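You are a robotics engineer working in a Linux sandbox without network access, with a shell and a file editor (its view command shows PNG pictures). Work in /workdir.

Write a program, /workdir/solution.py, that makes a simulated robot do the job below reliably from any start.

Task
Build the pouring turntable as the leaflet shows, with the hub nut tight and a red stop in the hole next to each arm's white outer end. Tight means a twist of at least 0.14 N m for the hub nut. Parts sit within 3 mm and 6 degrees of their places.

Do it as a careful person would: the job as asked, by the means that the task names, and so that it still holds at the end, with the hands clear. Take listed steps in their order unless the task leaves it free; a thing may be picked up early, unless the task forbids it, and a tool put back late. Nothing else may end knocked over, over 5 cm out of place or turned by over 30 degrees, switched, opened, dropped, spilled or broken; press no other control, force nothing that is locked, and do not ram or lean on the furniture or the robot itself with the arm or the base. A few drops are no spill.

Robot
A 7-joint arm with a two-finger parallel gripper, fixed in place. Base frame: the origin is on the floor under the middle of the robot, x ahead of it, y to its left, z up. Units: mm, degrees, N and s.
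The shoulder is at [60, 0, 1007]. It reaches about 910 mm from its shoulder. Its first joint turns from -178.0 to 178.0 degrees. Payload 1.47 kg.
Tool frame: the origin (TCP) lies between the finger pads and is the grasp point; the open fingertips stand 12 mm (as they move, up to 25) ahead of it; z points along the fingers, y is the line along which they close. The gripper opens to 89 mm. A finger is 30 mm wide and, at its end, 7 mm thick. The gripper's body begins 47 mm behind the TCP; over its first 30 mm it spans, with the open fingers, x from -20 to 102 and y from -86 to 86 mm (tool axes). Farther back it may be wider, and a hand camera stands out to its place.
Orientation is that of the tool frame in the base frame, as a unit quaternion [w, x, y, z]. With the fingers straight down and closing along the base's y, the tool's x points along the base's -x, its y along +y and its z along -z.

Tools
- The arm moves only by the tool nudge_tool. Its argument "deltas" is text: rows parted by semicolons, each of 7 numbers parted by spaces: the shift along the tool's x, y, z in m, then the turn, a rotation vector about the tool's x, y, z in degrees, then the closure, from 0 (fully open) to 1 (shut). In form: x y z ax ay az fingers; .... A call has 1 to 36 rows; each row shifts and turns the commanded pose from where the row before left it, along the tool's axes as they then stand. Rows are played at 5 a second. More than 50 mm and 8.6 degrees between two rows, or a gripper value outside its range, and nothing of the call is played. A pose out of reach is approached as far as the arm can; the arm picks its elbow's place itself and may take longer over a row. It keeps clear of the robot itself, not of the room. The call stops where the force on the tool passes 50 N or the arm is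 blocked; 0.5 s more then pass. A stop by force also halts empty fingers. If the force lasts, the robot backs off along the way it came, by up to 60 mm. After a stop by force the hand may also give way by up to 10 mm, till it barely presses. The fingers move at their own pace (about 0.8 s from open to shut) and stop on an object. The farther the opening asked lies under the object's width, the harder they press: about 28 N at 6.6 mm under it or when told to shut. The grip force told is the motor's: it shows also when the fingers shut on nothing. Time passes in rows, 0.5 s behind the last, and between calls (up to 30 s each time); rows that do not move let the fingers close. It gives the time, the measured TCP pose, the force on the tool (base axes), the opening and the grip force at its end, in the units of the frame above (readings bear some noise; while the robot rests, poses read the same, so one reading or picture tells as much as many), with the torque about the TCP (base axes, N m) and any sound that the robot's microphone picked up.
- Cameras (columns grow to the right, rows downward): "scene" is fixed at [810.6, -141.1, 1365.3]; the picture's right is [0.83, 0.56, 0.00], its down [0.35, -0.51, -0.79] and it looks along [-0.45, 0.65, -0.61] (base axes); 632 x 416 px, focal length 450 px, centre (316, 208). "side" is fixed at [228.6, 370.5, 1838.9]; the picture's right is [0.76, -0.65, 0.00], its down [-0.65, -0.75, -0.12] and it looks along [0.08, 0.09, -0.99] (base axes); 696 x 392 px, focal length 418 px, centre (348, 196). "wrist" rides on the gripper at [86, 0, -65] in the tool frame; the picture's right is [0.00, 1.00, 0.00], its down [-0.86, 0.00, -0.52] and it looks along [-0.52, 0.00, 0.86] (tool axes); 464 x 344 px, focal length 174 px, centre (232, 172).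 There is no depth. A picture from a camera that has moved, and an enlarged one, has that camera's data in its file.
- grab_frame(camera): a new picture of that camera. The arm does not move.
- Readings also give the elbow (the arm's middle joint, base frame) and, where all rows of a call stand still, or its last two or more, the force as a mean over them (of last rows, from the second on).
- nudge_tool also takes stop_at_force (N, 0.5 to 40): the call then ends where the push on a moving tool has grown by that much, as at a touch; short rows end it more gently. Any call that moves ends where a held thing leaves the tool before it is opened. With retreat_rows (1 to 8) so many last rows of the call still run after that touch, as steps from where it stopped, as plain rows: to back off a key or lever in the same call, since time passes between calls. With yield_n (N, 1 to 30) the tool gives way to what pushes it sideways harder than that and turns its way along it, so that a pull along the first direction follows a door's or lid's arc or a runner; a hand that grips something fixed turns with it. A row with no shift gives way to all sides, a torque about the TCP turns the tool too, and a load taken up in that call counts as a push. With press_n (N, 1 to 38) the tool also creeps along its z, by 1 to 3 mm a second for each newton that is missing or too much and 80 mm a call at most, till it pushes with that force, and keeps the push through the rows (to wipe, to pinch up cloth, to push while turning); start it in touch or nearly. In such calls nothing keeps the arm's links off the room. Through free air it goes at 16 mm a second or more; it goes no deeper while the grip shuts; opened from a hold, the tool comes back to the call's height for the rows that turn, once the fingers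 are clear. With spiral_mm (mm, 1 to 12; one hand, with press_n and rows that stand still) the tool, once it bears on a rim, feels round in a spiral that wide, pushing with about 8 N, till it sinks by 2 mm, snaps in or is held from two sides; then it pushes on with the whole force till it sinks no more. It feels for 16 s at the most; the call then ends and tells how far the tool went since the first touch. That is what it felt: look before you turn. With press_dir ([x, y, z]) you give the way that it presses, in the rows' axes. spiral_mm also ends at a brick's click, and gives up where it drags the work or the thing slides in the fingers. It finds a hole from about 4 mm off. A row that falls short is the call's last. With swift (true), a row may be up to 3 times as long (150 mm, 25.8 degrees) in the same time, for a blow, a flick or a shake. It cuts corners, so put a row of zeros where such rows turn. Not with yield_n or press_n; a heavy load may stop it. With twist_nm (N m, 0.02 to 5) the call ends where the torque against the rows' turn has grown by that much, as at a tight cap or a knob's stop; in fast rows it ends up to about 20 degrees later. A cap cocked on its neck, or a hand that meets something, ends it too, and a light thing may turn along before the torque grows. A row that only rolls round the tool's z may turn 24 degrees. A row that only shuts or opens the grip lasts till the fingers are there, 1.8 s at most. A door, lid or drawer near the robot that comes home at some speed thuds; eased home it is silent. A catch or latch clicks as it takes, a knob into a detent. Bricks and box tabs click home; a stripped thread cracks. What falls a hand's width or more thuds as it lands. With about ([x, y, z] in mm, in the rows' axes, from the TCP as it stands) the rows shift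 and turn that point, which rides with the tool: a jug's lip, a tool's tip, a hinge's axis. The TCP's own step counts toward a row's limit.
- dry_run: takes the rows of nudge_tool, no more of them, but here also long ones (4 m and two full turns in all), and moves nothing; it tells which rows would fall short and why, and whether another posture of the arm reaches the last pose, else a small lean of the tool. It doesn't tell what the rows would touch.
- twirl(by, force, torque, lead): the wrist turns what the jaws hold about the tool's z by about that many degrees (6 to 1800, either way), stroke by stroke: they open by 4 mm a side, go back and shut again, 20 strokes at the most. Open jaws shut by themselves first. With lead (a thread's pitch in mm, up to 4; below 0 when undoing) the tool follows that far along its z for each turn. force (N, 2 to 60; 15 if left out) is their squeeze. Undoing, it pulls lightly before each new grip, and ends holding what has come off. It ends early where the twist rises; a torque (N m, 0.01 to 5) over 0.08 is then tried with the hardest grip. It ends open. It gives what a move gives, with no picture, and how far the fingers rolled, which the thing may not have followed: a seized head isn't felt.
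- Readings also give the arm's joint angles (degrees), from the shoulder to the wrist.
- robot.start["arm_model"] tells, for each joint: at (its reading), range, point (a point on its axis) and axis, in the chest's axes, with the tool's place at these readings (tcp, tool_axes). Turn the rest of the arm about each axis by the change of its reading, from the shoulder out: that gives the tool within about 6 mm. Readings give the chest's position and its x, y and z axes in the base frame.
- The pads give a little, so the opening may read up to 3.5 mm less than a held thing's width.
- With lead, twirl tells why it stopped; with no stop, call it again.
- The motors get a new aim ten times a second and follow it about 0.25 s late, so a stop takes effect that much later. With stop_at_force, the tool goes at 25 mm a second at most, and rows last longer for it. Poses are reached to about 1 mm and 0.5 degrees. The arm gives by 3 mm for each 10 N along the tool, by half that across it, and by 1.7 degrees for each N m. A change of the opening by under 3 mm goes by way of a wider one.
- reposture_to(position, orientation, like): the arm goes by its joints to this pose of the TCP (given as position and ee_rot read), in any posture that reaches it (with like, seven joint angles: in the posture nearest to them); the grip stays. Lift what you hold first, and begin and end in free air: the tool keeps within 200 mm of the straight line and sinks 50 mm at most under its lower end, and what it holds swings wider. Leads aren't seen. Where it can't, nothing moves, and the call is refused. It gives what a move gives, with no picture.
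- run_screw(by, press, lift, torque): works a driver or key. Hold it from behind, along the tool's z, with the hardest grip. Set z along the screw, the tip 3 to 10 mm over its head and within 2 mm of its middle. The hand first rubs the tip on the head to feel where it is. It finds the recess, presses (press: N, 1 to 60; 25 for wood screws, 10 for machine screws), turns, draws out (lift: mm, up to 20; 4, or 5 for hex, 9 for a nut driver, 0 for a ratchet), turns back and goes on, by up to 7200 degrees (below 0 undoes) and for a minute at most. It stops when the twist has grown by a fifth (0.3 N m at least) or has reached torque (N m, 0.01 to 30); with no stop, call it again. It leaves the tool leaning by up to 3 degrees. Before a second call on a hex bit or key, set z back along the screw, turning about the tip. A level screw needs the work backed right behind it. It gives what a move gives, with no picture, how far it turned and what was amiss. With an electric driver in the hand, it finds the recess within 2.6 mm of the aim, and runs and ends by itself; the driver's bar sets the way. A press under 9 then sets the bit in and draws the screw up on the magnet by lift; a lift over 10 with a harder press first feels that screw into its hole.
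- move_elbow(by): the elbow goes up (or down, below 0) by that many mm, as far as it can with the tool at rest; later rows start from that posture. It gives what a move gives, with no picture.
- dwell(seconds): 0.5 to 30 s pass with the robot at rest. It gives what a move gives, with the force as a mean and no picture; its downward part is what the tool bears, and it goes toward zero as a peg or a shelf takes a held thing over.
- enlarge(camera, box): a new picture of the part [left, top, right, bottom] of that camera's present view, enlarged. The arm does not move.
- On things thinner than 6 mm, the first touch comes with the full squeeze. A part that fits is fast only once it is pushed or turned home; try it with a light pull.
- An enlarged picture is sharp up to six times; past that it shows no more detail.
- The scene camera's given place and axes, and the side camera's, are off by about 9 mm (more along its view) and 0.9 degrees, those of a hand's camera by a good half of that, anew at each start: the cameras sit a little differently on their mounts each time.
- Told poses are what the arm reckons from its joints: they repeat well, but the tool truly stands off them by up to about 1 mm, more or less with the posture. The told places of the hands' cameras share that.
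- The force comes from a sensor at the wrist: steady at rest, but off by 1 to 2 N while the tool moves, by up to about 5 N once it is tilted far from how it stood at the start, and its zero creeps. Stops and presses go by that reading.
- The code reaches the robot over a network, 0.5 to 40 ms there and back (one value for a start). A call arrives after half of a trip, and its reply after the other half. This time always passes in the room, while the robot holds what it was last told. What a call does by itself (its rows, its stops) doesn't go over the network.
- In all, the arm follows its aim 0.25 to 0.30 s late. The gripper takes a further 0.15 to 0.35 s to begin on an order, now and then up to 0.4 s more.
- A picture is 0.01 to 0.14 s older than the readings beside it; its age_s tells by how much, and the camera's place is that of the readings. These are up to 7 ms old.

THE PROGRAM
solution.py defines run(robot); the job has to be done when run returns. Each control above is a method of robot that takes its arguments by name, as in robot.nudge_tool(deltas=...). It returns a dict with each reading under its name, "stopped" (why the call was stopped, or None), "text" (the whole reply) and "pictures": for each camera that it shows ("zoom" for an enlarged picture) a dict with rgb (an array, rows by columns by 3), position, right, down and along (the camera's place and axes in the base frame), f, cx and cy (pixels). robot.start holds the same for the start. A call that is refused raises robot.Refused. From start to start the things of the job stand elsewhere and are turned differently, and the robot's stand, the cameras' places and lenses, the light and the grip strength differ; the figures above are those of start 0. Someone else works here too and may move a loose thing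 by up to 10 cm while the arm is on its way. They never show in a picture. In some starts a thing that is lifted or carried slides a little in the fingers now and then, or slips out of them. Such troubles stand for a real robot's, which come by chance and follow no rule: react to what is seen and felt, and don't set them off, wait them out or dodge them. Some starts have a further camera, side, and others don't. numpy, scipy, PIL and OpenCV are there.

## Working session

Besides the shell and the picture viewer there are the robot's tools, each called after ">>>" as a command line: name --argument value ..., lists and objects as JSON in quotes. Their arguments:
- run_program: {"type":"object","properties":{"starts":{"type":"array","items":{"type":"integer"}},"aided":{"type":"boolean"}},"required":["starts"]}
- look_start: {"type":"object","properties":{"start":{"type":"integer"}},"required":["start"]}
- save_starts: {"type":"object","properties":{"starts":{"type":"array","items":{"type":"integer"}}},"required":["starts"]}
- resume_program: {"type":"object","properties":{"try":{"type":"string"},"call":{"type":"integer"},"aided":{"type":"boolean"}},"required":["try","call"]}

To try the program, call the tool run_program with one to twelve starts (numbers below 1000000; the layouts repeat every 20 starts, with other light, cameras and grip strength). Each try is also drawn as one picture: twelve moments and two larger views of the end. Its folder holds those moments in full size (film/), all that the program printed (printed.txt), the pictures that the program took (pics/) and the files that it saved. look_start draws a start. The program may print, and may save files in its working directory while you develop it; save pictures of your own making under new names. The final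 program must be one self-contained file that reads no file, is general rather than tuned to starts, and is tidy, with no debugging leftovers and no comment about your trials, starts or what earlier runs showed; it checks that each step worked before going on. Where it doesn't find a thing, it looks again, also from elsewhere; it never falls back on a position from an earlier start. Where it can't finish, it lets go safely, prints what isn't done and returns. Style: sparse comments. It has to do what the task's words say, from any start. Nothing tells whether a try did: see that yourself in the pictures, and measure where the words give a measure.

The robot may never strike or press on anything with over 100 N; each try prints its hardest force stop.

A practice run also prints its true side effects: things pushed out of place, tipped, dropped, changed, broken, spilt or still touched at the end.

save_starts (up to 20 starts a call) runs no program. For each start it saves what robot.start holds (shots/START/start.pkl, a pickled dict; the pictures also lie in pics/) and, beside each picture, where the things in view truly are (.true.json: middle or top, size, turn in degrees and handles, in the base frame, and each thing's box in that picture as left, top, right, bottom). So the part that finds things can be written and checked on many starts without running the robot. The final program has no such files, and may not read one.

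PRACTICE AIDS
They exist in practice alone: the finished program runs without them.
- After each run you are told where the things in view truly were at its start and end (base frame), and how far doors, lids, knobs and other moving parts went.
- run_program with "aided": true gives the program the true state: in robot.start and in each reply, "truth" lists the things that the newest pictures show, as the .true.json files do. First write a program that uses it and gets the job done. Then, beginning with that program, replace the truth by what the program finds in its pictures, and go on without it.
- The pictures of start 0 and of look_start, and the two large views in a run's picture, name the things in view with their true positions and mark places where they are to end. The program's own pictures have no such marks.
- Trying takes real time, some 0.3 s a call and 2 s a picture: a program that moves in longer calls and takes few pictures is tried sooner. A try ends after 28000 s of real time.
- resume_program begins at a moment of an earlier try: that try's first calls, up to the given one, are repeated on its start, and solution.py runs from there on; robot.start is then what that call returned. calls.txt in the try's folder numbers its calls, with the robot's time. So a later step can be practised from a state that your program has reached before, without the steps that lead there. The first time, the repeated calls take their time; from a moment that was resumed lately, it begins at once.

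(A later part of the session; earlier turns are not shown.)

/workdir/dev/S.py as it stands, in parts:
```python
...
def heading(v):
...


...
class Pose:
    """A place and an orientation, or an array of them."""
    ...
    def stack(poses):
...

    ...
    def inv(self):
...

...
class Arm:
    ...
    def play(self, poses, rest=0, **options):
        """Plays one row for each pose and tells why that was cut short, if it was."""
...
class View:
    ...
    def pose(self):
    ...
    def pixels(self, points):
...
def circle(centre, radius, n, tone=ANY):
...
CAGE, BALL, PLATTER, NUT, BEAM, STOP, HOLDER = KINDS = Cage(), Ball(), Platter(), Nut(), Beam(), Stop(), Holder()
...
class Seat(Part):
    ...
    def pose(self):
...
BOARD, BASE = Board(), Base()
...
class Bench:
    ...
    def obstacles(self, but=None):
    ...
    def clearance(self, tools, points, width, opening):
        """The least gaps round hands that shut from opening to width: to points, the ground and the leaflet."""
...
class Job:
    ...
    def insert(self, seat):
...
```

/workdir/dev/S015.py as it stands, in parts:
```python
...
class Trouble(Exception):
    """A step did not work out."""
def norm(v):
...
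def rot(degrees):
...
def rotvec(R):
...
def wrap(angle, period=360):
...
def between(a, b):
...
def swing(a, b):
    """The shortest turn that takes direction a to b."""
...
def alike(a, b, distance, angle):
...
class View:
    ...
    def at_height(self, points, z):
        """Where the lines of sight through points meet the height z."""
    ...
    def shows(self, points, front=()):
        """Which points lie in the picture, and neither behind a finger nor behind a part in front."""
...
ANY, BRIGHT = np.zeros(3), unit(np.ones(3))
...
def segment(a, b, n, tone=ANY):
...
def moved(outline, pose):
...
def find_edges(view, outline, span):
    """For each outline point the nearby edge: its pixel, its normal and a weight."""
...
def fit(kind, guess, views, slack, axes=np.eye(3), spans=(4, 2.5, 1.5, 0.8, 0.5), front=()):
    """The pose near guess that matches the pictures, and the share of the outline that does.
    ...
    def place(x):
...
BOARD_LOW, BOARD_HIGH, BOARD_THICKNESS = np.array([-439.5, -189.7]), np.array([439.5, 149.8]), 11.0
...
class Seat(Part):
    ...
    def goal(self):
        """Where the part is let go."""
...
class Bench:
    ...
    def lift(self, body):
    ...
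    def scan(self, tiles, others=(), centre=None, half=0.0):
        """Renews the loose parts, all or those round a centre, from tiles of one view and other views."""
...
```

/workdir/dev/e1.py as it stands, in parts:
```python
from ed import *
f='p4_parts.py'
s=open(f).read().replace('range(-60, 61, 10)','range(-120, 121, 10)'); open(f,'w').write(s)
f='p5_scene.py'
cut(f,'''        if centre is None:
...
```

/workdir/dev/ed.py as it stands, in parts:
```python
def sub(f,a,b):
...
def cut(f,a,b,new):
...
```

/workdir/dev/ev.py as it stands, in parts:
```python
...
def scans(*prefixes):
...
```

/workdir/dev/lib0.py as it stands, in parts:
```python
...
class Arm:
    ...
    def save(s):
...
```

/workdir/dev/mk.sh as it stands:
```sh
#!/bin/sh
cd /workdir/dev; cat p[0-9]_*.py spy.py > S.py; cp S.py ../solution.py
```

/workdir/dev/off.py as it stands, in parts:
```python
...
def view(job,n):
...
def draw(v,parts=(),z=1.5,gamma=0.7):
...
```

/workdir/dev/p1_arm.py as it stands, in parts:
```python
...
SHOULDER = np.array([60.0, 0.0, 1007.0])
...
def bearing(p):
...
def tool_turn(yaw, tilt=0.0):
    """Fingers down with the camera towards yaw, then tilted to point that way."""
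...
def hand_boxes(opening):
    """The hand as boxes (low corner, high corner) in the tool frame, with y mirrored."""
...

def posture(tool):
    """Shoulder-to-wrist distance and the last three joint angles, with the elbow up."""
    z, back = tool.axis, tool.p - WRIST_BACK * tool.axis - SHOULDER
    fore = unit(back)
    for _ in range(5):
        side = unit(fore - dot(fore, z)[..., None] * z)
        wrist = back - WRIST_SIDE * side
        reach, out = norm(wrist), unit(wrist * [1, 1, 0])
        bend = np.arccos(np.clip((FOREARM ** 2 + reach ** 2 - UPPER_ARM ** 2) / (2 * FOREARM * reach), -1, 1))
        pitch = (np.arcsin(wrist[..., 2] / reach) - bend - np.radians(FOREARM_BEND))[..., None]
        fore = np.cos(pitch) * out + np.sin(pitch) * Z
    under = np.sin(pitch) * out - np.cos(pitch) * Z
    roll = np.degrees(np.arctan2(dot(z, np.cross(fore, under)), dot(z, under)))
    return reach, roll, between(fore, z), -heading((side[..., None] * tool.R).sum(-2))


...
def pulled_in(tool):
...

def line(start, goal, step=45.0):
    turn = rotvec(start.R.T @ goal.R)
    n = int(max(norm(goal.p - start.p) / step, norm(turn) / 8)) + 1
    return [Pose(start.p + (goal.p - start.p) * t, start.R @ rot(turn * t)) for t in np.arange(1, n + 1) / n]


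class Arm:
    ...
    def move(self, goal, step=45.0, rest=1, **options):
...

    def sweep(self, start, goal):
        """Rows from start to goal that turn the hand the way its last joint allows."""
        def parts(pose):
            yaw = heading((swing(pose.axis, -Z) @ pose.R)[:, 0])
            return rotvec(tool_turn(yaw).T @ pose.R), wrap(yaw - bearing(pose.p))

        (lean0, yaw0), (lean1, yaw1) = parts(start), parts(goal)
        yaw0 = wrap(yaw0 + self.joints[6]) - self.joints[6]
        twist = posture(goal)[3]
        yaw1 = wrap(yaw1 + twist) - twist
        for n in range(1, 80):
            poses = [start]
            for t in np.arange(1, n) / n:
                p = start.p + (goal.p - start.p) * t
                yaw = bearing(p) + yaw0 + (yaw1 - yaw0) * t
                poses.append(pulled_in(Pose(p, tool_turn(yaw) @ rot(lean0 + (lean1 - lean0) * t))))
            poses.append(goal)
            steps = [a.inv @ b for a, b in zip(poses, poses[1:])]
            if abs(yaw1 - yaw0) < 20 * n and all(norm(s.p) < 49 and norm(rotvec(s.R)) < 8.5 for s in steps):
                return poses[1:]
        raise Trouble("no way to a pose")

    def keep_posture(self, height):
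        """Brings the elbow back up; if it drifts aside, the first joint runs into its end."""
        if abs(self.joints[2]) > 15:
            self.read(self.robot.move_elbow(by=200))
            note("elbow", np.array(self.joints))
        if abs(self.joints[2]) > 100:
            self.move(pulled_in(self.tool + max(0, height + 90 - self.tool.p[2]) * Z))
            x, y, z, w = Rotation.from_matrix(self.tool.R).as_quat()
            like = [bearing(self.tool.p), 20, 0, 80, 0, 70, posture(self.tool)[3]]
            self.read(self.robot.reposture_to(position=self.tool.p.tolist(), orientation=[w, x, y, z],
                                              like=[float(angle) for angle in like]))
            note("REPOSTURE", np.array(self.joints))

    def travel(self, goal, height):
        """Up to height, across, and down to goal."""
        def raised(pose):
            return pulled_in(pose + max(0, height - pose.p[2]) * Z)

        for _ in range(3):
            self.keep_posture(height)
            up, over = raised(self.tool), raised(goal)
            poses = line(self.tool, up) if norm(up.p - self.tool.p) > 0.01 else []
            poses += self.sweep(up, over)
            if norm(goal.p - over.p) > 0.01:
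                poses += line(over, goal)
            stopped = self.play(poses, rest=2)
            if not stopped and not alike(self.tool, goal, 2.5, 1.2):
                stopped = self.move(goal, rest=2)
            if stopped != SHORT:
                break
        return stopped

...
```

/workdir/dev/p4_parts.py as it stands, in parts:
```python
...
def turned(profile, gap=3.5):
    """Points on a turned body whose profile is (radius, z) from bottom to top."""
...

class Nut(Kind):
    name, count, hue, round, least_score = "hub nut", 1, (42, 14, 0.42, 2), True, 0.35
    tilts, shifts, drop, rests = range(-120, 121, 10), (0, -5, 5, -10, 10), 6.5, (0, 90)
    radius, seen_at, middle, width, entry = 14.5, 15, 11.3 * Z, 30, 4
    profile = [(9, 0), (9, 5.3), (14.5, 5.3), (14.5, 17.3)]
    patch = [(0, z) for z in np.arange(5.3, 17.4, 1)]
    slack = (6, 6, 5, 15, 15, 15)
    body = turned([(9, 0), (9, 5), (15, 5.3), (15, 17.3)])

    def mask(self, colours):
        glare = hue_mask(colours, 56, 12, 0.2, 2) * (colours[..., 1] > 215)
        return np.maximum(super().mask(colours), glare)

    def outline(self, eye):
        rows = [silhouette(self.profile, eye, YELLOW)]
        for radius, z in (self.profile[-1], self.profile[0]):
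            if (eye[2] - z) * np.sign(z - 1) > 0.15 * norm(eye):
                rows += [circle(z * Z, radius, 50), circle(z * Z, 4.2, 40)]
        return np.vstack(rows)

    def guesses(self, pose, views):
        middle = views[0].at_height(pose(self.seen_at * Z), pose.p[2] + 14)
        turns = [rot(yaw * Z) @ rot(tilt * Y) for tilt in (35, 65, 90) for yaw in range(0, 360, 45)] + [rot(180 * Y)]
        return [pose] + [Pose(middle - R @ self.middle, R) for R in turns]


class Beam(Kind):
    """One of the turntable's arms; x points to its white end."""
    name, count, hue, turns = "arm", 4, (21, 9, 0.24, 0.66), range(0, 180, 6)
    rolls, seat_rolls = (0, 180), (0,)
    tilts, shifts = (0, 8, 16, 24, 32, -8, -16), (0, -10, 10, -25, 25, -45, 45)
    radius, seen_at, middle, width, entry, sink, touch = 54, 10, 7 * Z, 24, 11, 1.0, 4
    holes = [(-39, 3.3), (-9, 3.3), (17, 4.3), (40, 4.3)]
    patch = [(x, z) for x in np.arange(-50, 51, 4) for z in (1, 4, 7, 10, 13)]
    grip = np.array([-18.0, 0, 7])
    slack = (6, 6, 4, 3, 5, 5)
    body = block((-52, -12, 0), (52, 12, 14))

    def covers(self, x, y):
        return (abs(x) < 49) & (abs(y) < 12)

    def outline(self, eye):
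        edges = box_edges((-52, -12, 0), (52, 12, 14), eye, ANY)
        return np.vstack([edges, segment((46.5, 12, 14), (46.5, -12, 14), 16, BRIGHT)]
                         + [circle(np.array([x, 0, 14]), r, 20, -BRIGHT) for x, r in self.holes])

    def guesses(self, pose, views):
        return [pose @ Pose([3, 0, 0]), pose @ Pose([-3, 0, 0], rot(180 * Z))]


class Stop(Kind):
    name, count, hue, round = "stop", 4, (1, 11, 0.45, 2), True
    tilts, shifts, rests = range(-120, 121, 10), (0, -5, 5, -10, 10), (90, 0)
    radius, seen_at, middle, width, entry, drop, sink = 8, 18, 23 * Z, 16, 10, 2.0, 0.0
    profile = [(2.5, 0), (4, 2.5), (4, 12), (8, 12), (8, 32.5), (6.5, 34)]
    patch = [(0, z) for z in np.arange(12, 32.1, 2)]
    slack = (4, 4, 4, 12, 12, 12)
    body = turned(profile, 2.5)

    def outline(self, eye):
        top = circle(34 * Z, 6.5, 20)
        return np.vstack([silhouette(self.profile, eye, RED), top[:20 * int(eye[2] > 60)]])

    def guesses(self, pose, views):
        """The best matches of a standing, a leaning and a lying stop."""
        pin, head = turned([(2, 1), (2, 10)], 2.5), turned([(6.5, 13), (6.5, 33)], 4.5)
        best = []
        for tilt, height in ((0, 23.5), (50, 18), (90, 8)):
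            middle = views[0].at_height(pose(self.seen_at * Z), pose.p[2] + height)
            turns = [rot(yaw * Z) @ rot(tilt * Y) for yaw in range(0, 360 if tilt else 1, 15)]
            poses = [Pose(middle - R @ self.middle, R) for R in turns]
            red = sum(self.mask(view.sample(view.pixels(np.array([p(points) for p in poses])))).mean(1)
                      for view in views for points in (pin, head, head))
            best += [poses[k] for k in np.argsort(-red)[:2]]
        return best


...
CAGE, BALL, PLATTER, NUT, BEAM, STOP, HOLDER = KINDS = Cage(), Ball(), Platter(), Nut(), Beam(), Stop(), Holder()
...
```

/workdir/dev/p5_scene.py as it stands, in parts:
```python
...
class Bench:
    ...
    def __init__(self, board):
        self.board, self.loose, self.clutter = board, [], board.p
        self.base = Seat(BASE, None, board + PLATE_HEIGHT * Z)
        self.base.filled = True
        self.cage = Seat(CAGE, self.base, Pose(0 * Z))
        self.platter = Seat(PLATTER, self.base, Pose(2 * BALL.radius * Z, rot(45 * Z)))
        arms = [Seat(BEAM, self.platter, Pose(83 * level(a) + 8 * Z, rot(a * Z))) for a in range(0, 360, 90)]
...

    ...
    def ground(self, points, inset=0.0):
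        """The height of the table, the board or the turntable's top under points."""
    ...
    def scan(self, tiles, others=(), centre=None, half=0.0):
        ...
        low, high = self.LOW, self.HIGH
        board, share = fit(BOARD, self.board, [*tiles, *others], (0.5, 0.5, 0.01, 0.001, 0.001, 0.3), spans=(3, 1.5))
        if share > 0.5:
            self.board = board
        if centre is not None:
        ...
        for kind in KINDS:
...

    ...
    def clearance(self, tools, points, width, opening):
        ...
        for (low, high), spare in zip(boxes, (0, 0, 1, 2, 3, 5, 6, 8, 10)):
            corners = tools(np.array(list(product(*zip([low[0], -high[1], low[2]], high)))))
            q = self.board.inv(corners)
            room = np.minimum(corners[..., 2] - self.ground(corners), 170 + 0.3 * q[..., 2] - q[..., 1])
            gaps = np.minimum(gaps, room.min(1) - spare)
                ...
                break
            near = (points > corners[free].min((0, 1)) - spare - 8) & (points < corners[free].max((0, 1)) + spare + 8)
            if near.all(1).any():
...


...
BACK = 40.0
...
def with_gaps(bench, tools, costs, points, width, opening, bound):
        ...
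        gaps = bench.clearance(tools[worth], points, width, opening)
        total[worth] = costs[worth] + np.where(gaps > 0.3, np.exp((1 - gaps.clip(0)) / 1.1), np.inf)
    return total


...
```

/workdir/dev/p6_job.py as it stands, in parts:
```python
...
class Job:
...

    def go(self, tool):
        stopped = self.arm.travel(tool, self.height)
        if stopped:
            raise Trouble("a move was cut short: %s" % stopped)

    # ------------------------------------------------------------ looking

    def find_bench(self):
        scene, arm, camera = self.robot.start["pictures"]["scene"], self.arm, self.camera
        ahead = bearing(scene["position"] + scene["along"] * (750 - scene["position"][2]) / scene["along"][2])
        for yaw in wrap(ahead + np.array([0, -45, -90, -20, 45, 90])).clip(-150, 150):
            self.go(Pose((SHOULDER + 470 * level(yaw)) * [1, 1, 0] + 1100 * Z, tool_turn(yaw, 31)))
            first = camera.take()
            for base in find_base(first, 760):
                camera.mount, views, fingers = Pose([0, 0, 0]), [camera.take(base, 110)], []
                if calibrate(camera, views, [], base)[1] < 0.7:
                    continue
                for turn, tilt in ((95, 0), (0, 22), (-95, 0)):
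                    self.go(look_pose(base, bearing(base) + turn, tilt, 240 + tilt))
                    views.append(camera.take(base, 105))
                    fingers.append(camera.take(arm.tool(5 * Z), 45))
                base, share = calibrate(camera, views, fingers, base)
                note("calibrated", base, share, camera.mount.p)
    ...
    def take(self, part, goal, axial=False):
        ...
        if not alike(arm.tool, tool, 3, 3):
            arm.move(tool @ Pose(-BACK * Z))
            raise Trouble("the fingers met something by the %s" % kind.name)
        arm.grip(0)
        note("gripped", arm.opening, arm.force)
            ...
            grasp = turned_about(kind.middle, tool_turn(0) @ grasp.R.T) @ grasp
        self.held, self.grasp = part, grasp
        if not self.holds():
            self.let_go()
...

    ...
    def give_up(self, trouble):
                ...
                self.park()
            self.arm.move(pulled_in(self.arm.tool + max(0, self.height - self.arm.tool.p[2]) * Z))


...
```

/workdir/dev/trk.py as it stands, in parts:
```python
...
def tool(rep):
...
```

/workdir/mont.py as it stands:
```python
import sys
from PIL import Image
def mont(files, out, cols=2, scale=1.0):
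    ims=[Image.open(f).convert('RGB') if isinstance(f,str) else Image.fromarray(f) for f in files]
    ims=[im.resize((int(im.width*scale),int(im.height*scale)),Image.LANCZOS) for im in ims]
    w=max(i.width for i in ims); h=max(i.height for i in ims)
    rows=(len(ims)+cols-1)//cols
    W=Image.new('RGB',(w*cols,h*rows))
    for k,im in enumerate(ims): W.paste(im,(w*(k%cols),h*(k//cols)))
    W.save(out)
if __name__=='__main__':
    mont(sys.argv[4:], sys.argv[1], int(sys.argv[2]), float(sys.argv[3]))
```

View /tmp/m.png

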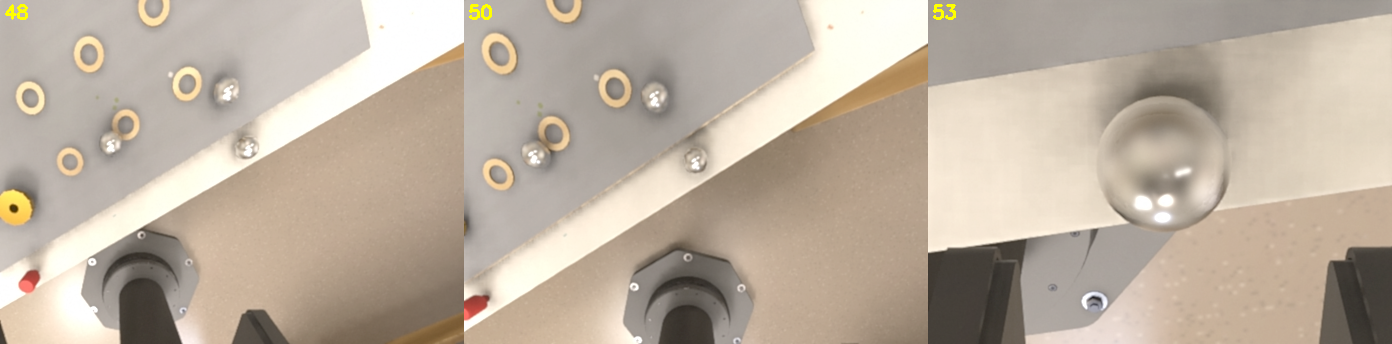

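```bash
cd /workdir/dev; awk '$1>=150 && $1<=215' ../runs/015_start17/log.txt | cut -c1-150 | head -24; cat off.py; cat ev.py | head -40
```

```text
152  194 TROUBLE the fingers met something by the ball
159  198 survey ball:83(e3) ball:72(e3) plat:91(e2) hub :96(t21 z3) hub :45(t32 z5) arm:81(e2) arm:79(e2) arm:92(e2) arm:65(e7) stop:82(e2) stop:85(e2
160  202 elbow [ 38.8 -18.9  19.1 119.2   2.1  59.2  12.5]
164  206 inspect ball:63(e3) [610.  151.  741.8]
164  206 plan ball 0.56 32 [ 0.  0. 19.] 0.00 [494.3   0.   41.9   0.6]
166  208 pregrasp ball 0.87 [ 1.6  0.5 -0. ] [ 0. -0.  0.] <pic 166>
169  213 gripped 18.80 [ 0.1 -0.2  0.6]
172  218 inhand ball 0.82 [-1.3  0.   1.6] [ 0. -0.  0.] <pic 172>
173  218 track cage 0.61 [ 0.1 -0.3 -0.4] 0.01 yaw_err 0.3 <pic 173>
175  221 lower [ 0.4  0.4 -0.3] [ 0.1 -0.1  0. ] 
178  224 track cage 0.65 [-0.2  0.5 -0.1] 0.12 yaw_err 0.4 <pic 178>
179  225 elbow [ 43.   24.6  20.3 108.1 -11.2  49.3   3.9]
186  227 survey ball:83(e3) plat:93(e2) hub :94(t21 z3) arm:80(e2) arm:81(e2) arm:86(e2) stop:84(e2) stop:83(e2) stop:85(e2) stop:82(e3)
187  230 elbow [ 37.1 -19.2  20.9 119.4   2.3  59.3  12.4]
191  233 inspect hub :97(t3 z1) hub :58(t10 z-3) hub :47(t18 z3) stop:89(e1) stop:76(e2) stop:84(e2) stop:83(e1) [298.4 398.  741.8]
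192  237 elbow [ 43.7 -18.3  15.4 149.1   7.7  37.7  -6.1]
195  239 elbow [ 47.7  18.8  19.5 113.5 -19.9  29.5  25.7]
197  241 inspect  [433.1 532.  741.8]
198  242 elbow [ 35.1  16.5  20.6 116.7 -11.4  28.2   8. ]
202  245 inspect ball:85(e3) hub :87(t1 z0) stop:86(e2) [446.  220.7 741.8]
206  249 inspect ball:71(e3) [586.8  78.7 741.8]
210  253 inspect  [733.9 225.9 741.8]
214  258 inspect  [586.1 375.1 741.8]
import sys,types,traceback; sys.path.insert(0,'/workdir'); import S, numpy as np
from mont import mont
class End(Exception): pass
class Robot:
    Refused=RuntimeError
    def __getattr__(s,n):
        def f(**kw): raise End(n)
        return f
def play(run,n=None,log='/tmp/off.txt'):
    """Replays a try offline up to call n; gives the job and the frames at that moment."""
    if log: open(log,'w').close()
    start,past=S._load(run,n); S._spy=S.Spy(Robot(),log=log,past=past,start=start)
    job=S.Job(S._spy); frames={}
    try: job.build()
    except Exception as e:
        if not isinstance(e,End): traceback.print_exc()
        for f,_ in traceback.walk_tb(e.__traceback__): frames[f.f_code.co_name]=types.SimpleNamespace(**f.f_locals)
    return job,frames
def view(job,n):
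    calls=S._spy.calls; arm=job.arm
    rep=[r for _,_,r in calls[:n] if 'opening' in r][-1]; keep=arm.opening; arm.opening=rep['opening']
    v=S.View(job.camera,next(iter(calls[n-1][2]['pictures'].values()))); arm.opening=keep; return v
def draw(v,parts=(),z=1.5,gamma=0.7):
    import cv2
    im=cv2.resize((255*(v.rgb/255)**gamma).astype(np.uint8),None,fx=z,fy=z,interpolation=cv2.INTER_CUBIC)
    for kind,pose in parts:
        P=pose(kind.outline(pose.inv(v.pose.p))[:,:3]); ok=v.shows(P)
        for u,o in zip((v.pixels(P)+.5)*z,ok): cv2.circle(im,tuple(int(k) for k in u.clip(-9999,9999)),1 if z>1.2 else 0,(0,255,0) if o else (0,90,255),-1)
    return im
if __name__=='__main__': play(sys.argv[1],int(sys.argv[2]) if sys.argv[2:] else None,None)
"""Re-runs saved scans with the present code and compares with the truth. ev.py [kinds=ball,stop] RUNPREFIX.."""
import sys,glob,pickle,types,time,numpy as np
sys.path.insert(0,'/workdir')
import S
from S import *
from mont import mont
from off import draw
S.note=lambda *a:None
KIND={k.name:k for k in KINDS}
def mkview(d,cam):
    v=View.__new__(View); v.camera=cam; v.rgb=d['rgb'].astype(np.float32); v.told=Pose(*d['told']); v.tool=v.told@CAMERA.inv
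    v.f,v.centre,v.opening,v.reading,v.number=d['f'],d['centre'],d['opening'],Pose(*d['reading']),d['number']; return v
def mkbench(s):
    b=Bench(Pose(*s['board'])); b.base.offset=Pose(*s['base']); b.cage.offset=Pose(*s['cage']); b.platter.offset=Pose(*s['platter'])
    for seat,f in zip(b.seats,s['filled']): seat.filled=f
    b.loose=[Part(KIND[n],Pose(p,R),sh) for n,p,R,sh in s['loose']]; b.clutter=s['clutter']; return b
def scans(*prefixes):
    for f in sorted(g for a in prefixes for g in glob.glob('/workdir/dev/scans/%s*.pkl'%a)):
        for r in pickle.load(open(f,'rb')):
            cam=types.SimpleNamespace(mount=Pose(*r['mount']),gain=r['gain'])
            r=types.SimpleNamespace(**r); r.run=f.split('/')[-1][:-4]
            r.tiles=[mkview(d,cam) for d in r.tiles]; r.others=[mkview(d,cam) for d in r.others]; r.bench=mkbench(r.state); r.n=r.tiles[-1].number
            yield r
def mid(p): return p.pose({'stop':17,'platter':15,'cage':8}.get(p.kind.name,p.kind.middle[2])*Z)
def compare(r,kinds):
    b=r.bench; old=list(b.loose); b.scan(r.tiles,r.others,r.centre,r.half); out=[]; n=0
    new=[p for p in b.loose if p not in old and p.kind.name in kinds and p.share>p.kind.least_share]
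    T=[t for t in r.truth if S._NAME.get(t['name']) in kinds]
    for t in T:
        c=np.array(t['centre']); name=S._NAME[t['name']]
        if norm((c-b.plate.p)[:2])<(140 if c[2]>785 else 80 if c[2]>765 else 0): continue
        inside=r.centre is None or abs(b.board.inv(c)-b.board.inv(r.centre))[:2].max()<r.half-KIND[name].radius/2
        P=[p for p in new if p.kind.name==name and norm(mid(p)-c)<25]
        n+=inside
        if not P:
            if inside: out.append(('MISS',name,b.board.inv(c),c))
            continue
        p=min(P,key=lambda p:norm(mid(p)-c)); new.remove(p); e=norm(mid(p)-c); dt=0 if name=='ball' else abs(between(p.pose.axis,Z)-t['tilt'])
        if inside and (e>(4 if r.others else 6) or dt>(7 if r.others else 15)): out.append(('err %.0f t%.0f/%d sh%.2f'%(e,between(p.pose.axis,Z),t['tilt'],p.share),name,b.board.inv(c),c))
    out+=[('FALSE %.2f'%p.share,p.kind.name,b.board.inv(p.middle),p.middle) for p in new if p.kind not in (NUT,HOLDER)]
```

```bash
cd /workdir/dev; python3 hook2.py 015_start17 015_start19 015_start15 015_start5 2>&1 | tail -3; awk '$1>=215 && $1<=270' ../runs/015_start17/log.txt | grep -v elbow | cut -c1-150 | head -16; cat > /tmp/a.py <<'E'
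import sys; sys.path.insert(0,'/workdir/dev')
from off import *
from S import *
job,fr=play('015_start17',54)
b=job.bench; t=fr['take']
print('ball',b.board.inv(t.pose(BALL.middle)),'tool',b.board.inv(t.tool.p),heading(t.tool.R[:,0])-heading(b.board.R[:,0]), heading(b.board.R[:,0]))
print(b.clearance(Pose.stack([t.tool]),b.obstacles(but=t.part),19,32))
ims=[draw(view(job,n),[(BOARD,b.board)]) for n in (48,50,53)]
v=view(job,53)
import cv2
P=b.board(np.array([[u,-189.7,0] for u in range(100,450,2)]))
for u in (v.pixels(P)+.5)*1.5: cv2.circle(ims[2],tuple(int(k) for k in u.clip(-9999,9999)),1,(255,0,0),-1)
from PIL import Image
Image.fromarray(np.hstack(ims[1:])).save('/tmp/m.png')
E
python3 /tmp/a.py
```

```text
    raise trouble or Trouble("there is no progress")
S.Trouble: there is no progress
015_start5 81
219  264 inspect  [275.3 686.6 741.8]
225  273 inspect plat:77(e2) [127.3 835.6 741.8]
230  279 inspect arm:95(e2) arm:92(e2) [-22.3 686.6 741.8]
234  285 inspect arm:89(e2) arm:87(e2) arm:89(e2) arm:94(e2) stop:84(e2) [119.2 543.9 741.8]
239  292 inspect ball:71(e2) [476.4 104.1 741.8]
239  292 plan ball 0.66 32 [ 4.  0. 19.] 0.00 [350.2  -0.   26.9 -31.3]
242  296 pregrasp ball 0.96 [ 0.4  0.5 -0. ] [-0.  0.  0.] <pic 242>
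245  301 gripped 18.80 [0.1 0.3 0.4]
249  306 inhand ball 0.82 [-0.5  0.   1.3] [ 0. -0.  0.] <pic 249>
250  306 track cage 0.66 [ 0.2 -0.4 -0.5] -0.05 yaw_err 0.4 <pic 250>
252  309 lower [-0.4 -0.2  0.7] [ 0.3 -0.1  0. ] 
255  312 track cage 0.62 [-0.   0.2 -0.4] -0.02 yaw_err 0.4 <pic 255>
259  321 track cage 0.64 [-0.2 -0.2  0. ] 0.03 yaw_err 0.4 <pic 257>
259  321 audit xxxxxxxx..........
259  321   hemmed stop 0.01
259  321   hemmed stop 0.04
ball [ 335.1 -212.1   -1.5] tool [ 335.8 -211.8   16.5] 80.06264562289073 -44.85218694775759
[2.5]
```

View /tmp/m.png

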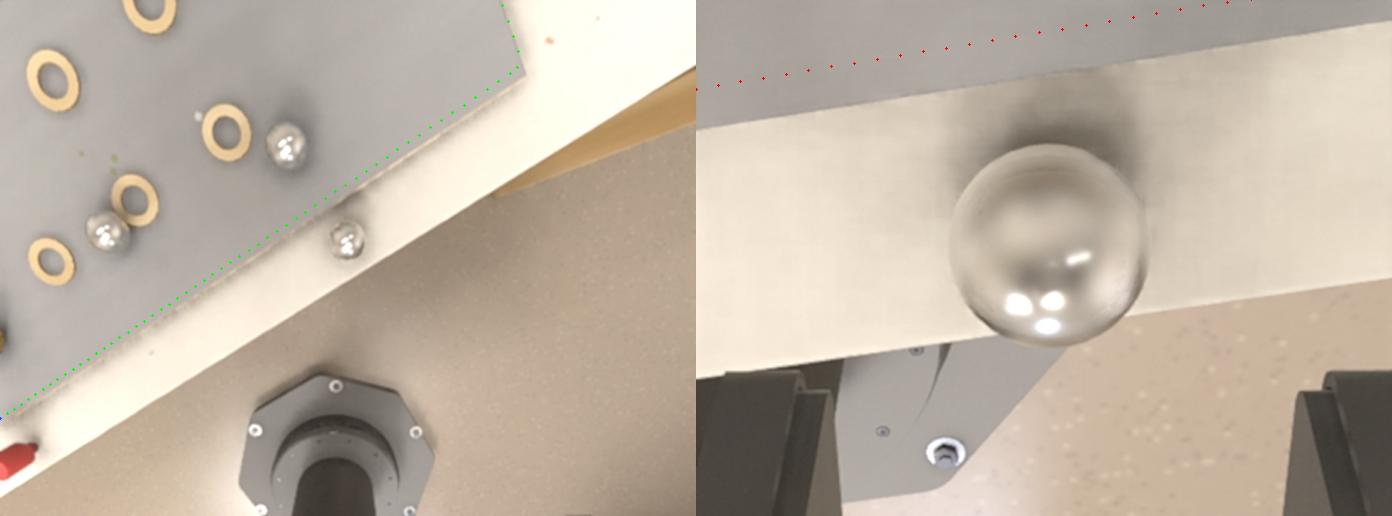

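```bash
cd /workdir/dev; cat > /tmp/a.py <<'E'
import sys; sys.path.insert(0,'/workdir/dev')
from ev import *
seen=set()
def edge(b,views,a,c,nrm):
    out=[]
    seg=moved(segment(a,c,200,-BRIGHT),b.board)
    for v in views:
        o=seg[v.shows(seg[:,:3])]
        if len(o)<5: continue
        px=7*v.f/norm(v.pose.p-o[:,:3].mean(0))
        uv,n,w=find_edges(v,o,px)
        q=np.column_stack([(uv-v.centre)/v.f,np.ones(len(uv))])
        P=b.board.inv(v.at_height(v.pose(q),b.board.p[2]))
        out+=list(P[w>0.5])
    return np.array(out)
for r in scans('013','014','015'):
    if r.centre is not None or r.run in seen: continue
    seen.add(r.run); b=r.bench; b0=b.board
    res=[]
    lo,hi=BOARD_LOW,BOARD_HIGH
    F=edge(b,r.tiles,(lo[0],lo[1],0),(hi[0],lo[1],0),1); K=edge(b,r.tiles,(hi[0],hi[1],0),(lo[0],hi[1],0),1)
    L=edge(b,r.tiles,(lo[0],hi[1],0),(lo[0],lo[1],0),0); R=edge(b,r.tiles,(hi[0],lo[1],0),(hi[0],hi[1],0),0)
    m=lambda P,k,s=None: np.median(P[:,k] if s is None else P[s*P[:,0]>200,k]) if len(P) else np.nan
    bd,sh=fit(BOARD,b.board,r.tiles,(0.5,0.5,0.01,0.001,0.001,0.3),spans=(3,1.5))
    print('%-12s z%.1f yaw %.2f front %.1f %.1f back %.1f %.1f  left %.1f right %.1f | fit'%(r.run,b0.p[2],heading(b0.R[:,0]),m(F,1,-1),m(F,1,1),m(K,1,-1),m(K,1,1),m(L,0),m(R,0)),b0.inv(bd.p),'%.2f'%sh)
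E
python3 /tmp/a.py 2>&1 | grep -v Warn
```

```text
013_start0   z741.4 yaw -45.06 front -189.6 -189.7 back 149.4 149.7  left -438.6 right 439.4 | fit [ 0.4 -0.1 -0. ] 0.96
013_start10  z743.0 yaw -44.80 front -189.4 -189.7 back 150.3 150.2  left -439.1 right 439.5 | fit [ 0.1  0.3 -0. ] 0.84
013_start3   z742.3 yaw -44.92 front -189.7 -189.3 back 150.0 149.7  left -440.1 right 438.7 | fit [-0.7  0.1 -0. ] 0.97
013_start4   z741.9 yaw -44.94 front -189.8 -189.8 back 150.0 149.9  left -440.0 right 438.6 | fit [-0.7 -0.1 -0. ] 0.90
013_start5   z742.0 yaw -44.83 front -189.3 -189.3 back 150.9 150.4  left -438.5 right 439.6 | fit [ 0.5  0.4 -0. ] 0.89
013_start6   z742.8 yaw -45.03 front -189.5 -189.7 back 149.7 149.5  left -438.9 right 438.6 | fit [-0.1 -0.1 -0. ] 0.97
013_start7   z742.6 yaw -44.92 front -189.6 -189.6 back 149.3 149.8  left -438.5 right 439.1 | fit [ 0.3 -0.  -0. ] 0.89
013_start9   z742.0 yaw -44.92 front -189.1 -189.5 back 150.0 150.3  left -438.6 right 439.9 | fit [ 0.6  0.4 -0. ] 0.96
014_start0   z741.5 yaw -45.08 front -189.6 -189.6 back 149.5 149.7  left -438.5 right 439.3 | fit [ 0.3 -0.  -0. ] 0.96
014_start11  z742.0 yaw -44.99 front -189.7 -189.7 back 149.9 150.1  left -438.4 right 439.9 | fit [ 0.7  0.1 -0. ] 0.91
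014_start12  z742.7 yaw -44.87 front -189.8 -189.6 back 149.9 150.2  left -440.3 right 438.2 | fit [-1.  0. -0.] 0.93
014_start13  z741.2 yaw -44.78 front -188.8 -190.2 back 150.7 150.2  left -438.6 right 441.1 | fit [1.2 0.5 0. ] 0.92
014_start18  z741.9 yaw -44.78 front -188.4 -189.9 back 150.1 149.5  left -437.9 right 440.1 | fit [ 1.1  0.2 -0. ] 0.90
014_start9   z742.0 yaw -44.92 front -189.2 -189.5 back 150.0 150.1  left -438.6 right 439.8 | fit [ 0.6  0.3 -0. ] 0.96
015_start15  z742.1 yaw -44.97 front -190.0 -189.3 back 149.7 149.9  left -439.6 right 438.7 | fit [-0.5  0.1 -0. ] 0.94
015_start17  z741.8 yaw -44.34 front -185.4 -194.3 back 152.3 148.0  left -438.1 right 438.4 | fit [ 0.1  0.3 -0. ] 0.49
015_start19  z741.2 yaw -44.95 front -189.6 -189.6 back 149.1 149.1  left -438.5 right 437.8 | fit [-0.9 -0.4 -0. ] 0.75
015_start5   z742.1 yaw -44.86 front -189.4 -189.3 back 153.3 150.6  left -438.4 right 439.7 | fit [ 0.6  0.4 -0. ] 0.89
```

```bash
cd /workdir/dev; cat ed.py; cat > /tmp/e.py <<'E'
import sys; sys.path.insert(0,'/workdir/dev')
from ed import *
# --- arm: bent ways
cut('p1_arm.py','    def sweep(self, start, goal):','    def keep_posture','''    def sweep(self, goal, bend, step):
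        """Rows along a bent line to goal that turn the hand the way its last joint allows."""
        def parts(pose):
            yaw = heading((swing(pose.axis, -Z) @ pose.R)[:, 0])
            return rotvec(tool_turn(yaw).T @ pose.R), wrap(yaw - bearing(pose.p))

        start = self.tool
        (lean0, yaw0), (lean1, yaw1) = parts(start), parts(goal)
        yaw0 = wrap(yaw0 + self.joints[6]) - self.joints[6]
        twist = posture(goal)[3]
        yaw1 = wrap(yaw1 + twist) - twist

        def pose_at(t):
            p = start.p + (goal.p - start.p) * t
            return Pose(p, tool_turn(bearing(p) + yaw0 + (yaw1 - yaw0) * t) @ rot(lean0 + (lean1 - lean0) * t))

        n = int(max(norm(goal.p - start.p) / step, abs(yaw1 - yaw0) / 7)) + 1
        corners = [start, *(pulled_in(bend(pose_at(t))) for t in np.linspace(0, 1, n + 1)), goal]
        return [pose for a, b in zip(corners, corners[1:]) if not alike(a, b, 0.01, 0.01) for pose in line(a, b, step + 4)]

''')
cut('p1_arm.py','    def travel(self, goal, height):','            if not stopped and not alike','''    def travel(self, goal, bend, step):
        """Goes to goal on the way that bend makes of the straight one."""
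        for _ in range(3):
            self.keep_posture()
            stopped = self.play(self.sweep(goal, bend, step), rest=2)
''')
sub('p1_arm.py','def keep_posture(self, height):','def keep_posture(self):')
sub('p1_arm.py','self.move(pulled_in(self.tool + max(0, height + 90 - self.tool.p[2]) * Z))','self.move(pulled_in(raised(self.tool, SHOULDER[2] - 40)))')
sub('p1_arm.py','def line(start, goal','''def raised(tool, height):
    return tool + max(0, height - tool.p[2]) * Z


def line(start, goal''')
sub('p1_arm.py','def posture(tool):','''def corners(low, high):
    """The corners of a box of the hand and of its mirror image."""
    return np.array(list(product(*zip([low[0], -high[1], low[2]], high))))


def posture(tool):''')
sub('p1_arm.py','''        corners = [start, *(pulled_in(bend(pose_at(t))) for t in np.linspace(0, 1, n + 1)), goal]
        return [pose for a, b in zip(corners, corners[1:]) if not alike(a, b, 0.01, 0.01) for pose in line(a, b, step + 4)]''',
'''        way = [start, *(pulled_in(bend(pose_at(t))) for t in np.linspace(0, 1, n + 1)), goal]
        return [pose for a, b in zip(way, way[1:]) if not alike(a, b, 0.01, 0.01) for pose in line(a, b, step + 9)]''')
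sub('p5_scene.py','''            corners = tools(np.array(list(product(*zip([low[0], -high[1], low[2]], high)))))
            q = self.board.inv(corners)
            room = np.minimum(corners[..., 2] - self.ground(corners), 170 + 0.3 * q[..., 2] - q[..., 1])''',
'''            box = tools(corners(low, high))
            q = self.board.inv(box)
            room = np.minimum(box[..., 2] - self.ground(box), 170 + 0.3 * q[..., 2] - q[..., 1])''')
sub('p5_scene.py','near = (points > corners[free].min((0, 1)) - spare - 8) & (points < corners[free].max((0, 1)) + spare + 8)',
 'near = (points > box[free].min((0, 1)) - spare - 8) & (points < box[free].max((0, 1)) + spare + 8)')
cut('p6_job.py','    def go(self, tool):','    # ------------------------------------------------------------ looking','''    def go(self, tool):
        if self.held:
            stopped = self.arm.travel(tool, self.low_way(tool), 26)
        else:
            stopped = self.arm.travel(tool, lambda pose: raised(pose, self.height), 40)
        if stopped:
            raise Trouble("a move was cut short: %s" % stopped)

    def low_way(self, goal):
        """A part is carried just clear of the others, and away from the table's edge."""
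        board, plate, ends = self.bench.board, self.bench.plate, np.array([self.arm.tool.p, goal.p])
        load = np.vstack([self.grasp.inv(self.held.kind.body)] + [corners(*box) for box in hand_boxes(self.arm.opening)])

        def bend(pose):
            depth = min(-50, *(board.inv(ends)[:, 1] + norm((ends - pose.p)[:, :2])))
            pose += max(0, depth - board.inv(pose.p)[1]) * board.R[:, 1]
            floor = board.p[2] + np.interp(norm((pose(load) - plate.p)[:, :2]), (155, 210), (100, 48))
            return pose + max(0, *(floor - pose(load)[:, 2])) * Z

        return bend

''')
sub('p6_job.py','self.arm.move(pulled_in(self.arm.tool + max(0, self.height - self.arm.tool.p[2]) * Z))','self.arm.move(pulled_in(raised(self.arm.tool, self.height)))')
# --- board
sub('p5_scene.py','''        board, share = fit(BOARD, self.board, [*tiles, *others], (0.5, 0.5, 0.01, 0.001, 0.001, 0.3), spans=(3, 1.5))
        if share > 0.5:''','''        spans = (8, 5, 3, 1.5) if centre is None else (3, 1.5)
        board, share = fit(BOARD, self.board, [*tiles, *others], (0.5, 0.5, 0.01, 0.001, 0.001, 0.3), spans=spans)
        if share > 0.45:''')
# --- caution
sub('p5_scene.py','self.board, self.loose, self.clutter = board, [], board.p','self.board, self.loose, self.clutter = board, [], board.p\n        self.wanted_gap = 1.0')
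sub('p5_scene.py','np.exp((1 - gaps.clip(0)) / 1.1)','np.exp((1 - gaps.clip(0) / bench.wanted_gap) / 1.1)')
sub('p6_job.py','''            arm.move(tool @ Pose(-BACK * Z))
            raise Trouble("the fingers met''','''            arm.move(tool @ Pose(-BACK * Z))
            self.bench.wanted_gap += 1
            raise Trouble("the fingers met''')
sub('p6_job.py','''        self.held, self.grasp = part, grasp
''','''        self.held, self.grasp, self.bench.wanted_gap = part, grasp, 1.0
''')
E
python3 /tmp/e.py && ./mk.sh && python3 -c "import S"
```

```text
def sub(f,a,b):
    s=open(f).read(); assert s.count(a)==1,(f,a[:60],s.count(a)); open(f,'w').write(s.replace(a,b))
def cut(f,a,b,new):
    s=open(f).read(); i=s.index(a); j=s.index(b,i) if b else len(s); open(f,'w').write(s[:i]+new+s[j:])
```

```bash
cd /workdir/dev; cat > /tmp/e.py <<'E'
import sys; sys.path.insert(0,'/workdir/dev')
from ed import *
sub('p1_arm.py','''        n = int(max(norm(goal.p - start.p) / step, abs(yaw1 - yaw0) / 7)) + 1
''','''        turn = np.hypot(bearing(goal.p) - bearing(start.p) + yaw1 - yaw0, norm(lean1 - lean0))
        n = int(max(norm(goal.p - start.p) / step, turn / 7)) + 1
''')
sub('p4_parts.py','''class Nut(Kind):
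    name, count, hue, round, least_score = "hub nut", 1, (42, 14, 0.42, 2), True, 0.35
    tilts, shifts, drop, rests = range(-120, 121, 10), (0, -5, 5, -10, 10), 6.5, (0, 90)
    radius, seen_at, middle, width, entry = 14.5, 15, 11.3 * Z, 30, 4
''','''class Turned(Kind):
    """A round part, which may stand either way up, lean or lie."""
    round, tilts, shifts = True, range(-180, 180, 10), (0, -5, 5, -10, 10)

    def tilted(self, pose, view, tilt, step):
        """Poses with this tilt that rest on the same ground as pose, and are seen at the same place."""
        rise = -((self.body - self.middle) @ rot(tilt * Y)[2]).min()
        middle = view.at_height(pose(self.seen_at * Z), pose.p[2] + rise)
        turns = (rot(yaw * Z) @ rot(tilt * Y) for yaw in range(0, 360 if tilt % 180 else 1, step))
        return [Pose(middle - R @ self.middle, R) for R in turns]


class Nut(Turned):
    name, count, hue, least_score, rests = "hub nut", 1, (42, 14, 0.42, 2), 0.35, (0, 90)
    radius, seen_at, middle, width, entry, drop = 14.5, 15, 11.3 * Z, 30, 4, 6.5
''')
cut('p4_parts.py','        middle = views[0].at_height(pose(self.seen_at * Z), pose.p[2] + 14)','\n\nclass Beam','''        return [guess for tilt in (0, 35, 65, 90, 180) for guess in self.tilted(pose, views[0], tilt, 45)]
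''')
sub('p4_parts.py','''class Stop(Kind):
    name, count, hue, round = "stop", 4, (1, 11, 0.45, 2), True
    tilts, shifts, rests = range(-120, 121, 10), (0, -5, 5, -10, 10), (90, 0)
''','''class Stop(Turned):
    name, count, hue, rests = "stop", 4, (1, 11, 0.45, 2), (90, 0)
''')
cut('p4_parts.py','        """The best matches of a standing, a leaning','            red = sum','''        """For each likely tilt, the poses that cover the most red."""
        pin, head = turned([(2, 1), (2, 10)], 2.5), turned([(6.5, 13), (6.5, 33)], 4.5)
        best = []
        for tilt in (0, 50, 90, 180):
            poses = self.tilted(pose, views[0], tilt, 15)
''')
E
python3 /tmp/e.py && ./mk.sh && sed -n 40,80p ev.py; cat > /tmp/a.py <<'E'
import sys; sys.path.insert(0,'/workdir/dev')
from ev import *
for r in scans('015_start19'):
    if r.n<200: continue
    b=r.bench; old=list(b.loose); b.scan(r.tiles,r.others,r.centre,r.half)
    print(r.n,len(r.others),[('%.2f t%.0f'%(p.share,between(p.pose.axis,Z)),p.middle.round().tolist()) for p in b.loose if p.kind is NUT and p not in old])
E
python3 /tmp/a.py
```

```text
    out+=[('FALSE %.2f'%p.share,p.kind.name,b.board.inv(p.middle),p.middle) for p in new if p.kind not in (NUT,HOLDER)]
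    return n,out
if __name__=='__main__':
    kinds=sys.argv[1].split(','); S.KINDS=[k for k in KINDS if k.name in kinds]; total=0; t0=time.time(); crops=[]
    for r in scans(*sys.argv[2:]):
        n,out=compare(r,kinds); total+=n
        for what,name,q,c in out:
            print(r.run[4:],r.n,'insp' if r.others else 'surv',what,name,q.round())
            v=max(r.tiles,key=lambda v:v.margin(v.pixels(c))/v.f); u=v.pixels(c); h=32*v.f/norm(v.pose.p-c)
            im=cv2.warpAffine((255*(v.rgb/255)**.75).astype(np.uint8),np.array([[60/h,0,60-u[0]*60/h],[0,60/h,60-u[1]*60/h]]),(120,120),flags=cv2.INTER_CUBIC)
            cv2.putText(im,'%s %d %s'%(r.run[9:],r.n,what[:4]),(2,11),0,0.4,(255,255,0),1); crops.append(im)
    print(total,'things',len(crops),'faults %.0f s'%(time.time()-t0))
    if crops:
        crops=crops[:80]+[0*crops[0]]*(-len(crops[:80])%10); cv2.imwrite('/tmp/m.png',np.vstack([np.hstack(crops[i:i+10]) for i in range(0,len(crops),10)])[...,::-1])
206 0 [('0.82 t8', [433.0, 359.0, 754.0]), ('0.46 t89', [563.0, -85.0, 745.0])]
218 1 [('0.69 t178', [434.0, 359.0, 748.0])]
227 1 []
232 1 [('0.73 t178', [433.0, 359.0, 748.0])]
237 1 [('0.70 t178', [434.0, 359.0, 748.0])]
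248 0 [('0.82 t7', [433.0, 359.0, 753.0]), ('0.46 t90', [564.0, -86.0, 745.0])]
253 1 [('0.76 t178', [433.0, 359.0, 748.0])]
257 1 [('0.82 t177', [433.0, 360.0, 748.0])]
261 1 []
267 1 []
273 1 []
278 1 [('0.74 t179', [435.0, 359.0, 747.0])]
282 1 []
286 1 []
290 1 []
294 1 []
298 1 [('0.75 t178', [433.0, 359.0, 748.0])]
305 0 [('0.78 t7', [433.0, 359.0, 754.0])]
310 1 [('0.80 t179', [433.0, 358.0, 747.0])]
314 1 [('0.82 t176', [433.0, 360.0, 748.0])]
318 1 []
324 1 []
330 1 []
334 1 [('0.73 t179', [435.0, 359.0, 747.0])]
338 1 []
342 1 []
346 1 []
350 1 []
354 1 [('0.66 t13', [433.0, 360.0, 750.0])]
```

```bash
cd /workdir/dev; cat > /tmp/a.py <<'E'
import sys; sys.path.insert(0,'/workdir/dev')
from ev import *
ims=[]
for r in scans('015_start19','015_start17','015_start15','014_start0','014_start11','013_start3','013_start4'):
    if not r.others: continue
    b=r.bench
    if not any(s.kind is NUT for s in b.free): continue
    S.KINDS=[NUT]; old=list(b.loose); b.scan(r.tiles,r.others,r.centre,r.half)
    for p in b.loose:
        if p.kind is NUT and p not in old and p.share>0.5:
            views=r.tiles+r.others; out=[]; z=b.ground(p.middle)
            for t in (0,180):
                R=rot(t*Y); g=Pose(p.middle*[1,1,0]+(z+(11.3 if t==0 else 6))*Z-R@NUT.middle,R)
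                q,sh=fit(NUT,g,views,NUT.slack,spans=(5,2.5,2.5,1.5,.8,.5)); q2,sh2=fit(NUT,g,views,(6,6,.5,1,1,1),spans=(5,2.5,2.5,1.5,.8,.5))
                out.append('%.2f t%3.0f lift%4.1f (%.2f)'%(sh,between(q.axis,Z),b.lift(q(NUT.body)),sh2))
            print(r.run,r.n,'%.2f t%3.0f |'%(p.share,between(p.pose.axis,Z)),*out)
E
python3 /tmp/a.py
```

```text
013_start3 194 0.93 t 46 | 0.56 t 14 lift-6.2 (0.50) 0.47 t163 lift-6.4 (0.38)
013_start3 203 0.95 t 46 | 0.55 t 14 lift-6.1 (0.49) 0.50 t163 lift-7.0 (0.38)
013_start3 210 0.92 t 46 | 0.57 t 13 lift-5.3 (0.47) 0.48 t165 lift-7.3 (0.37)
013_start3 217 0.93 t 46 | 0.57 t 14 lift-7.2 (0.47) 0.49 t164 lift-8.5 (0.43)
013_start3 225 0.94 t 46 | 0.57 t 13 lift-6.0 (0.44) 0.49 t164 lift-6.5 (0.35)
013_start3 233 0.94 t 46 | 0.60 t 13 lift-4.9 (0.50) 0.46 t164 lift-7.0 (0.39)
013_start4 25 0.85 t150 | 1.00 t  5 lift-3.3 (0.98) 0.83 t150 lift-1.0 (0.82)
013_start4 63 0.88 t  1 | 0.86 t  1 lift-0.7 (0.86) 0.57 t167 lift-2.5 (0.42)
013_start4 83 0.93 t  2 | 0.92 t  1 lift-1.1 (0.91) 0.65 t168 lift-1.5 (0.50)
013_start4 160 0.61 t179 | 0.50 t 20 lift-5.2 (0.90) 0.62 t179 lift 2.0 (0.61)
013_start4 212 0.96 t  1 | 0.95 t  1 lift 0.4 (0.95) 0.58 t173 lift 2.1 (0.52)
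014_start0 46 0.90 t  3 | 0.89 t  3 lift-1.3 (0.88) 0.59 t163 lift-1.4 (0.50)
014_start0 85 0.88 t  1 | 0.87 t  1 lift-0.2 (0.86) 0.54 t168 lift-1.4 (0.48)
014_start0 104 0.96 t  1 | 0.96 t  1 lift-0.7 (0.96) 0.60 t171 lift 0.3 (0.55)
014_start0 124 0.86 t  1 | 0.86 t  1 lift-0.1 (0.85) 0.48 t171 lift-0.3 (0.43)
014_start0 162 0.89 t  3 | 0.88 t  3 lift 0.1 (0.88) 0.52 t169 lift-0.7 (0.40)
014_start0 203 0.90 t  1 | 0.90 t  1 lift 0.3 (0.91) 0.57 t171 lift 1.4 (0.50)
014_start11 36 0.90 t  3 | 0.90 t  3 lift-0.5 (0.88) 0.52 t164 lift-2.9 (0.37)
014_start11 93 0.90 t  0 | 0.90 t  0 lift-0.5 (0.89) 0.50 t168 lift-1.6 (0.39)
014_start11 111 0.95 t  1 | 0.96 t  0 lift-0.3 (0.96) 0.58 t170 lift-0.0 (0.50)
014_start11 192 0.95 t  0 | 0.94 t  0 lift-0.1 (0.94) 0.56 t173 lift 1.6 (0.52)
015_start15 67 0.88 t  2 | 0.87 t  2 lift-1.0 (0.87) 0.59 t166 lift 1.5 (0.61)
015_start15 219 0.96 t  1 | 0.96 t  1 lift-0.6 (0.95) 0.58 t172 lift 1.0 (0.55)
015_start17 97 0.87 t  2 | 0.86 t  2 lift-0.9 (0.88) 0.53 t177 lift-1.3 (0.53)
015_start17 191 0.97 t  4 | 0.96 t  4 lift-1.3 (0.95) 0.52 t166 lift-0.6 (0.41)
015_start17 202 0.88 t  3 | 0.86 t  1 lift-0.9 (0.87) 0.46 t177 lift 1.5 (0.49)
015_start17 282 0.76 t  1 | 0.76 t  1 lift 0.2 (0.77) 0.58 t172 lift-0.1 (0.52)
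015_start19 124 0.90 t  3 | 0.90 t  3 lift-1.7 (0.88) 0.55 t167 lift-3.2 (0.48)
015_start19 142 0.84 t  2 | 0.83 t  2 lift-0.1 (0.82) 0.56 t173 lift 2.9 (0.48)
015_start19 152 0.85 t  2 | 0.83 t  2 lift-0.7 (0.82) 0.55 t172 lift 2.0 (0.52)
015_start19 192 0.70 t  3 | 0.68 t  1 lift-0.8 (0.68) 0.54 t171 lift-2.6 (0.52)
015_start19 218 0.69 t178 | 0.60 t 12 lift-4.8 (0.55) 0.64 t178 lift-1.6 (0.65)
015_start19 232 0.73 t178 | 0.56 t  2 lift-7.3 (0.54) 0.68 t178 lift-1.9 (0.68)
015_start19 237 0.70 t178 | 0.59 t 12 lift-4.6 (0.54) 0.65 t178 lift-1.7 (0.65)
015_start19 253 0.76 t178 | 0.47 t  9 lift-1.1 (0.44) 0.72 t178 lift-1.8 (0.74)
015_start19 257 0.82 t177 | 0.51 t 15 lift-6.3 (0.35) 0.54 t177 lift-1.5 (0.54)
015_start19 278 0.74 t179 | 0.66 t  3 lift-5.7 (0.59) 0.74 t179 lift-1.0 (0.74)
015_start19 298 0.75 t178 | 0.60 t  2 lift-6.2 (0.53) 0.70 t178 lift-1.1 (0.71)
015_start19 310 0.80 t179 | 0.42 t 17 lift-3.0 (0.44) 0.77 t179 lift-1.9 (0.77)
015_start19 314 0.82 t176 | 0.48 t 14 lift-5.9 (0.32) 0.54 t177 lift-1.0 (0.51)
015_start19 334 0.73 t179 | 0.65 t  3 lift-5.9 (0.58) 0.73 t179 lift-1.3 (0.73)
015_start19 354 0.66 t 13 | 0.62 t  3 lift-6.0 (0.58) 0.65 t178 lift-0.9 (0.65)
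```

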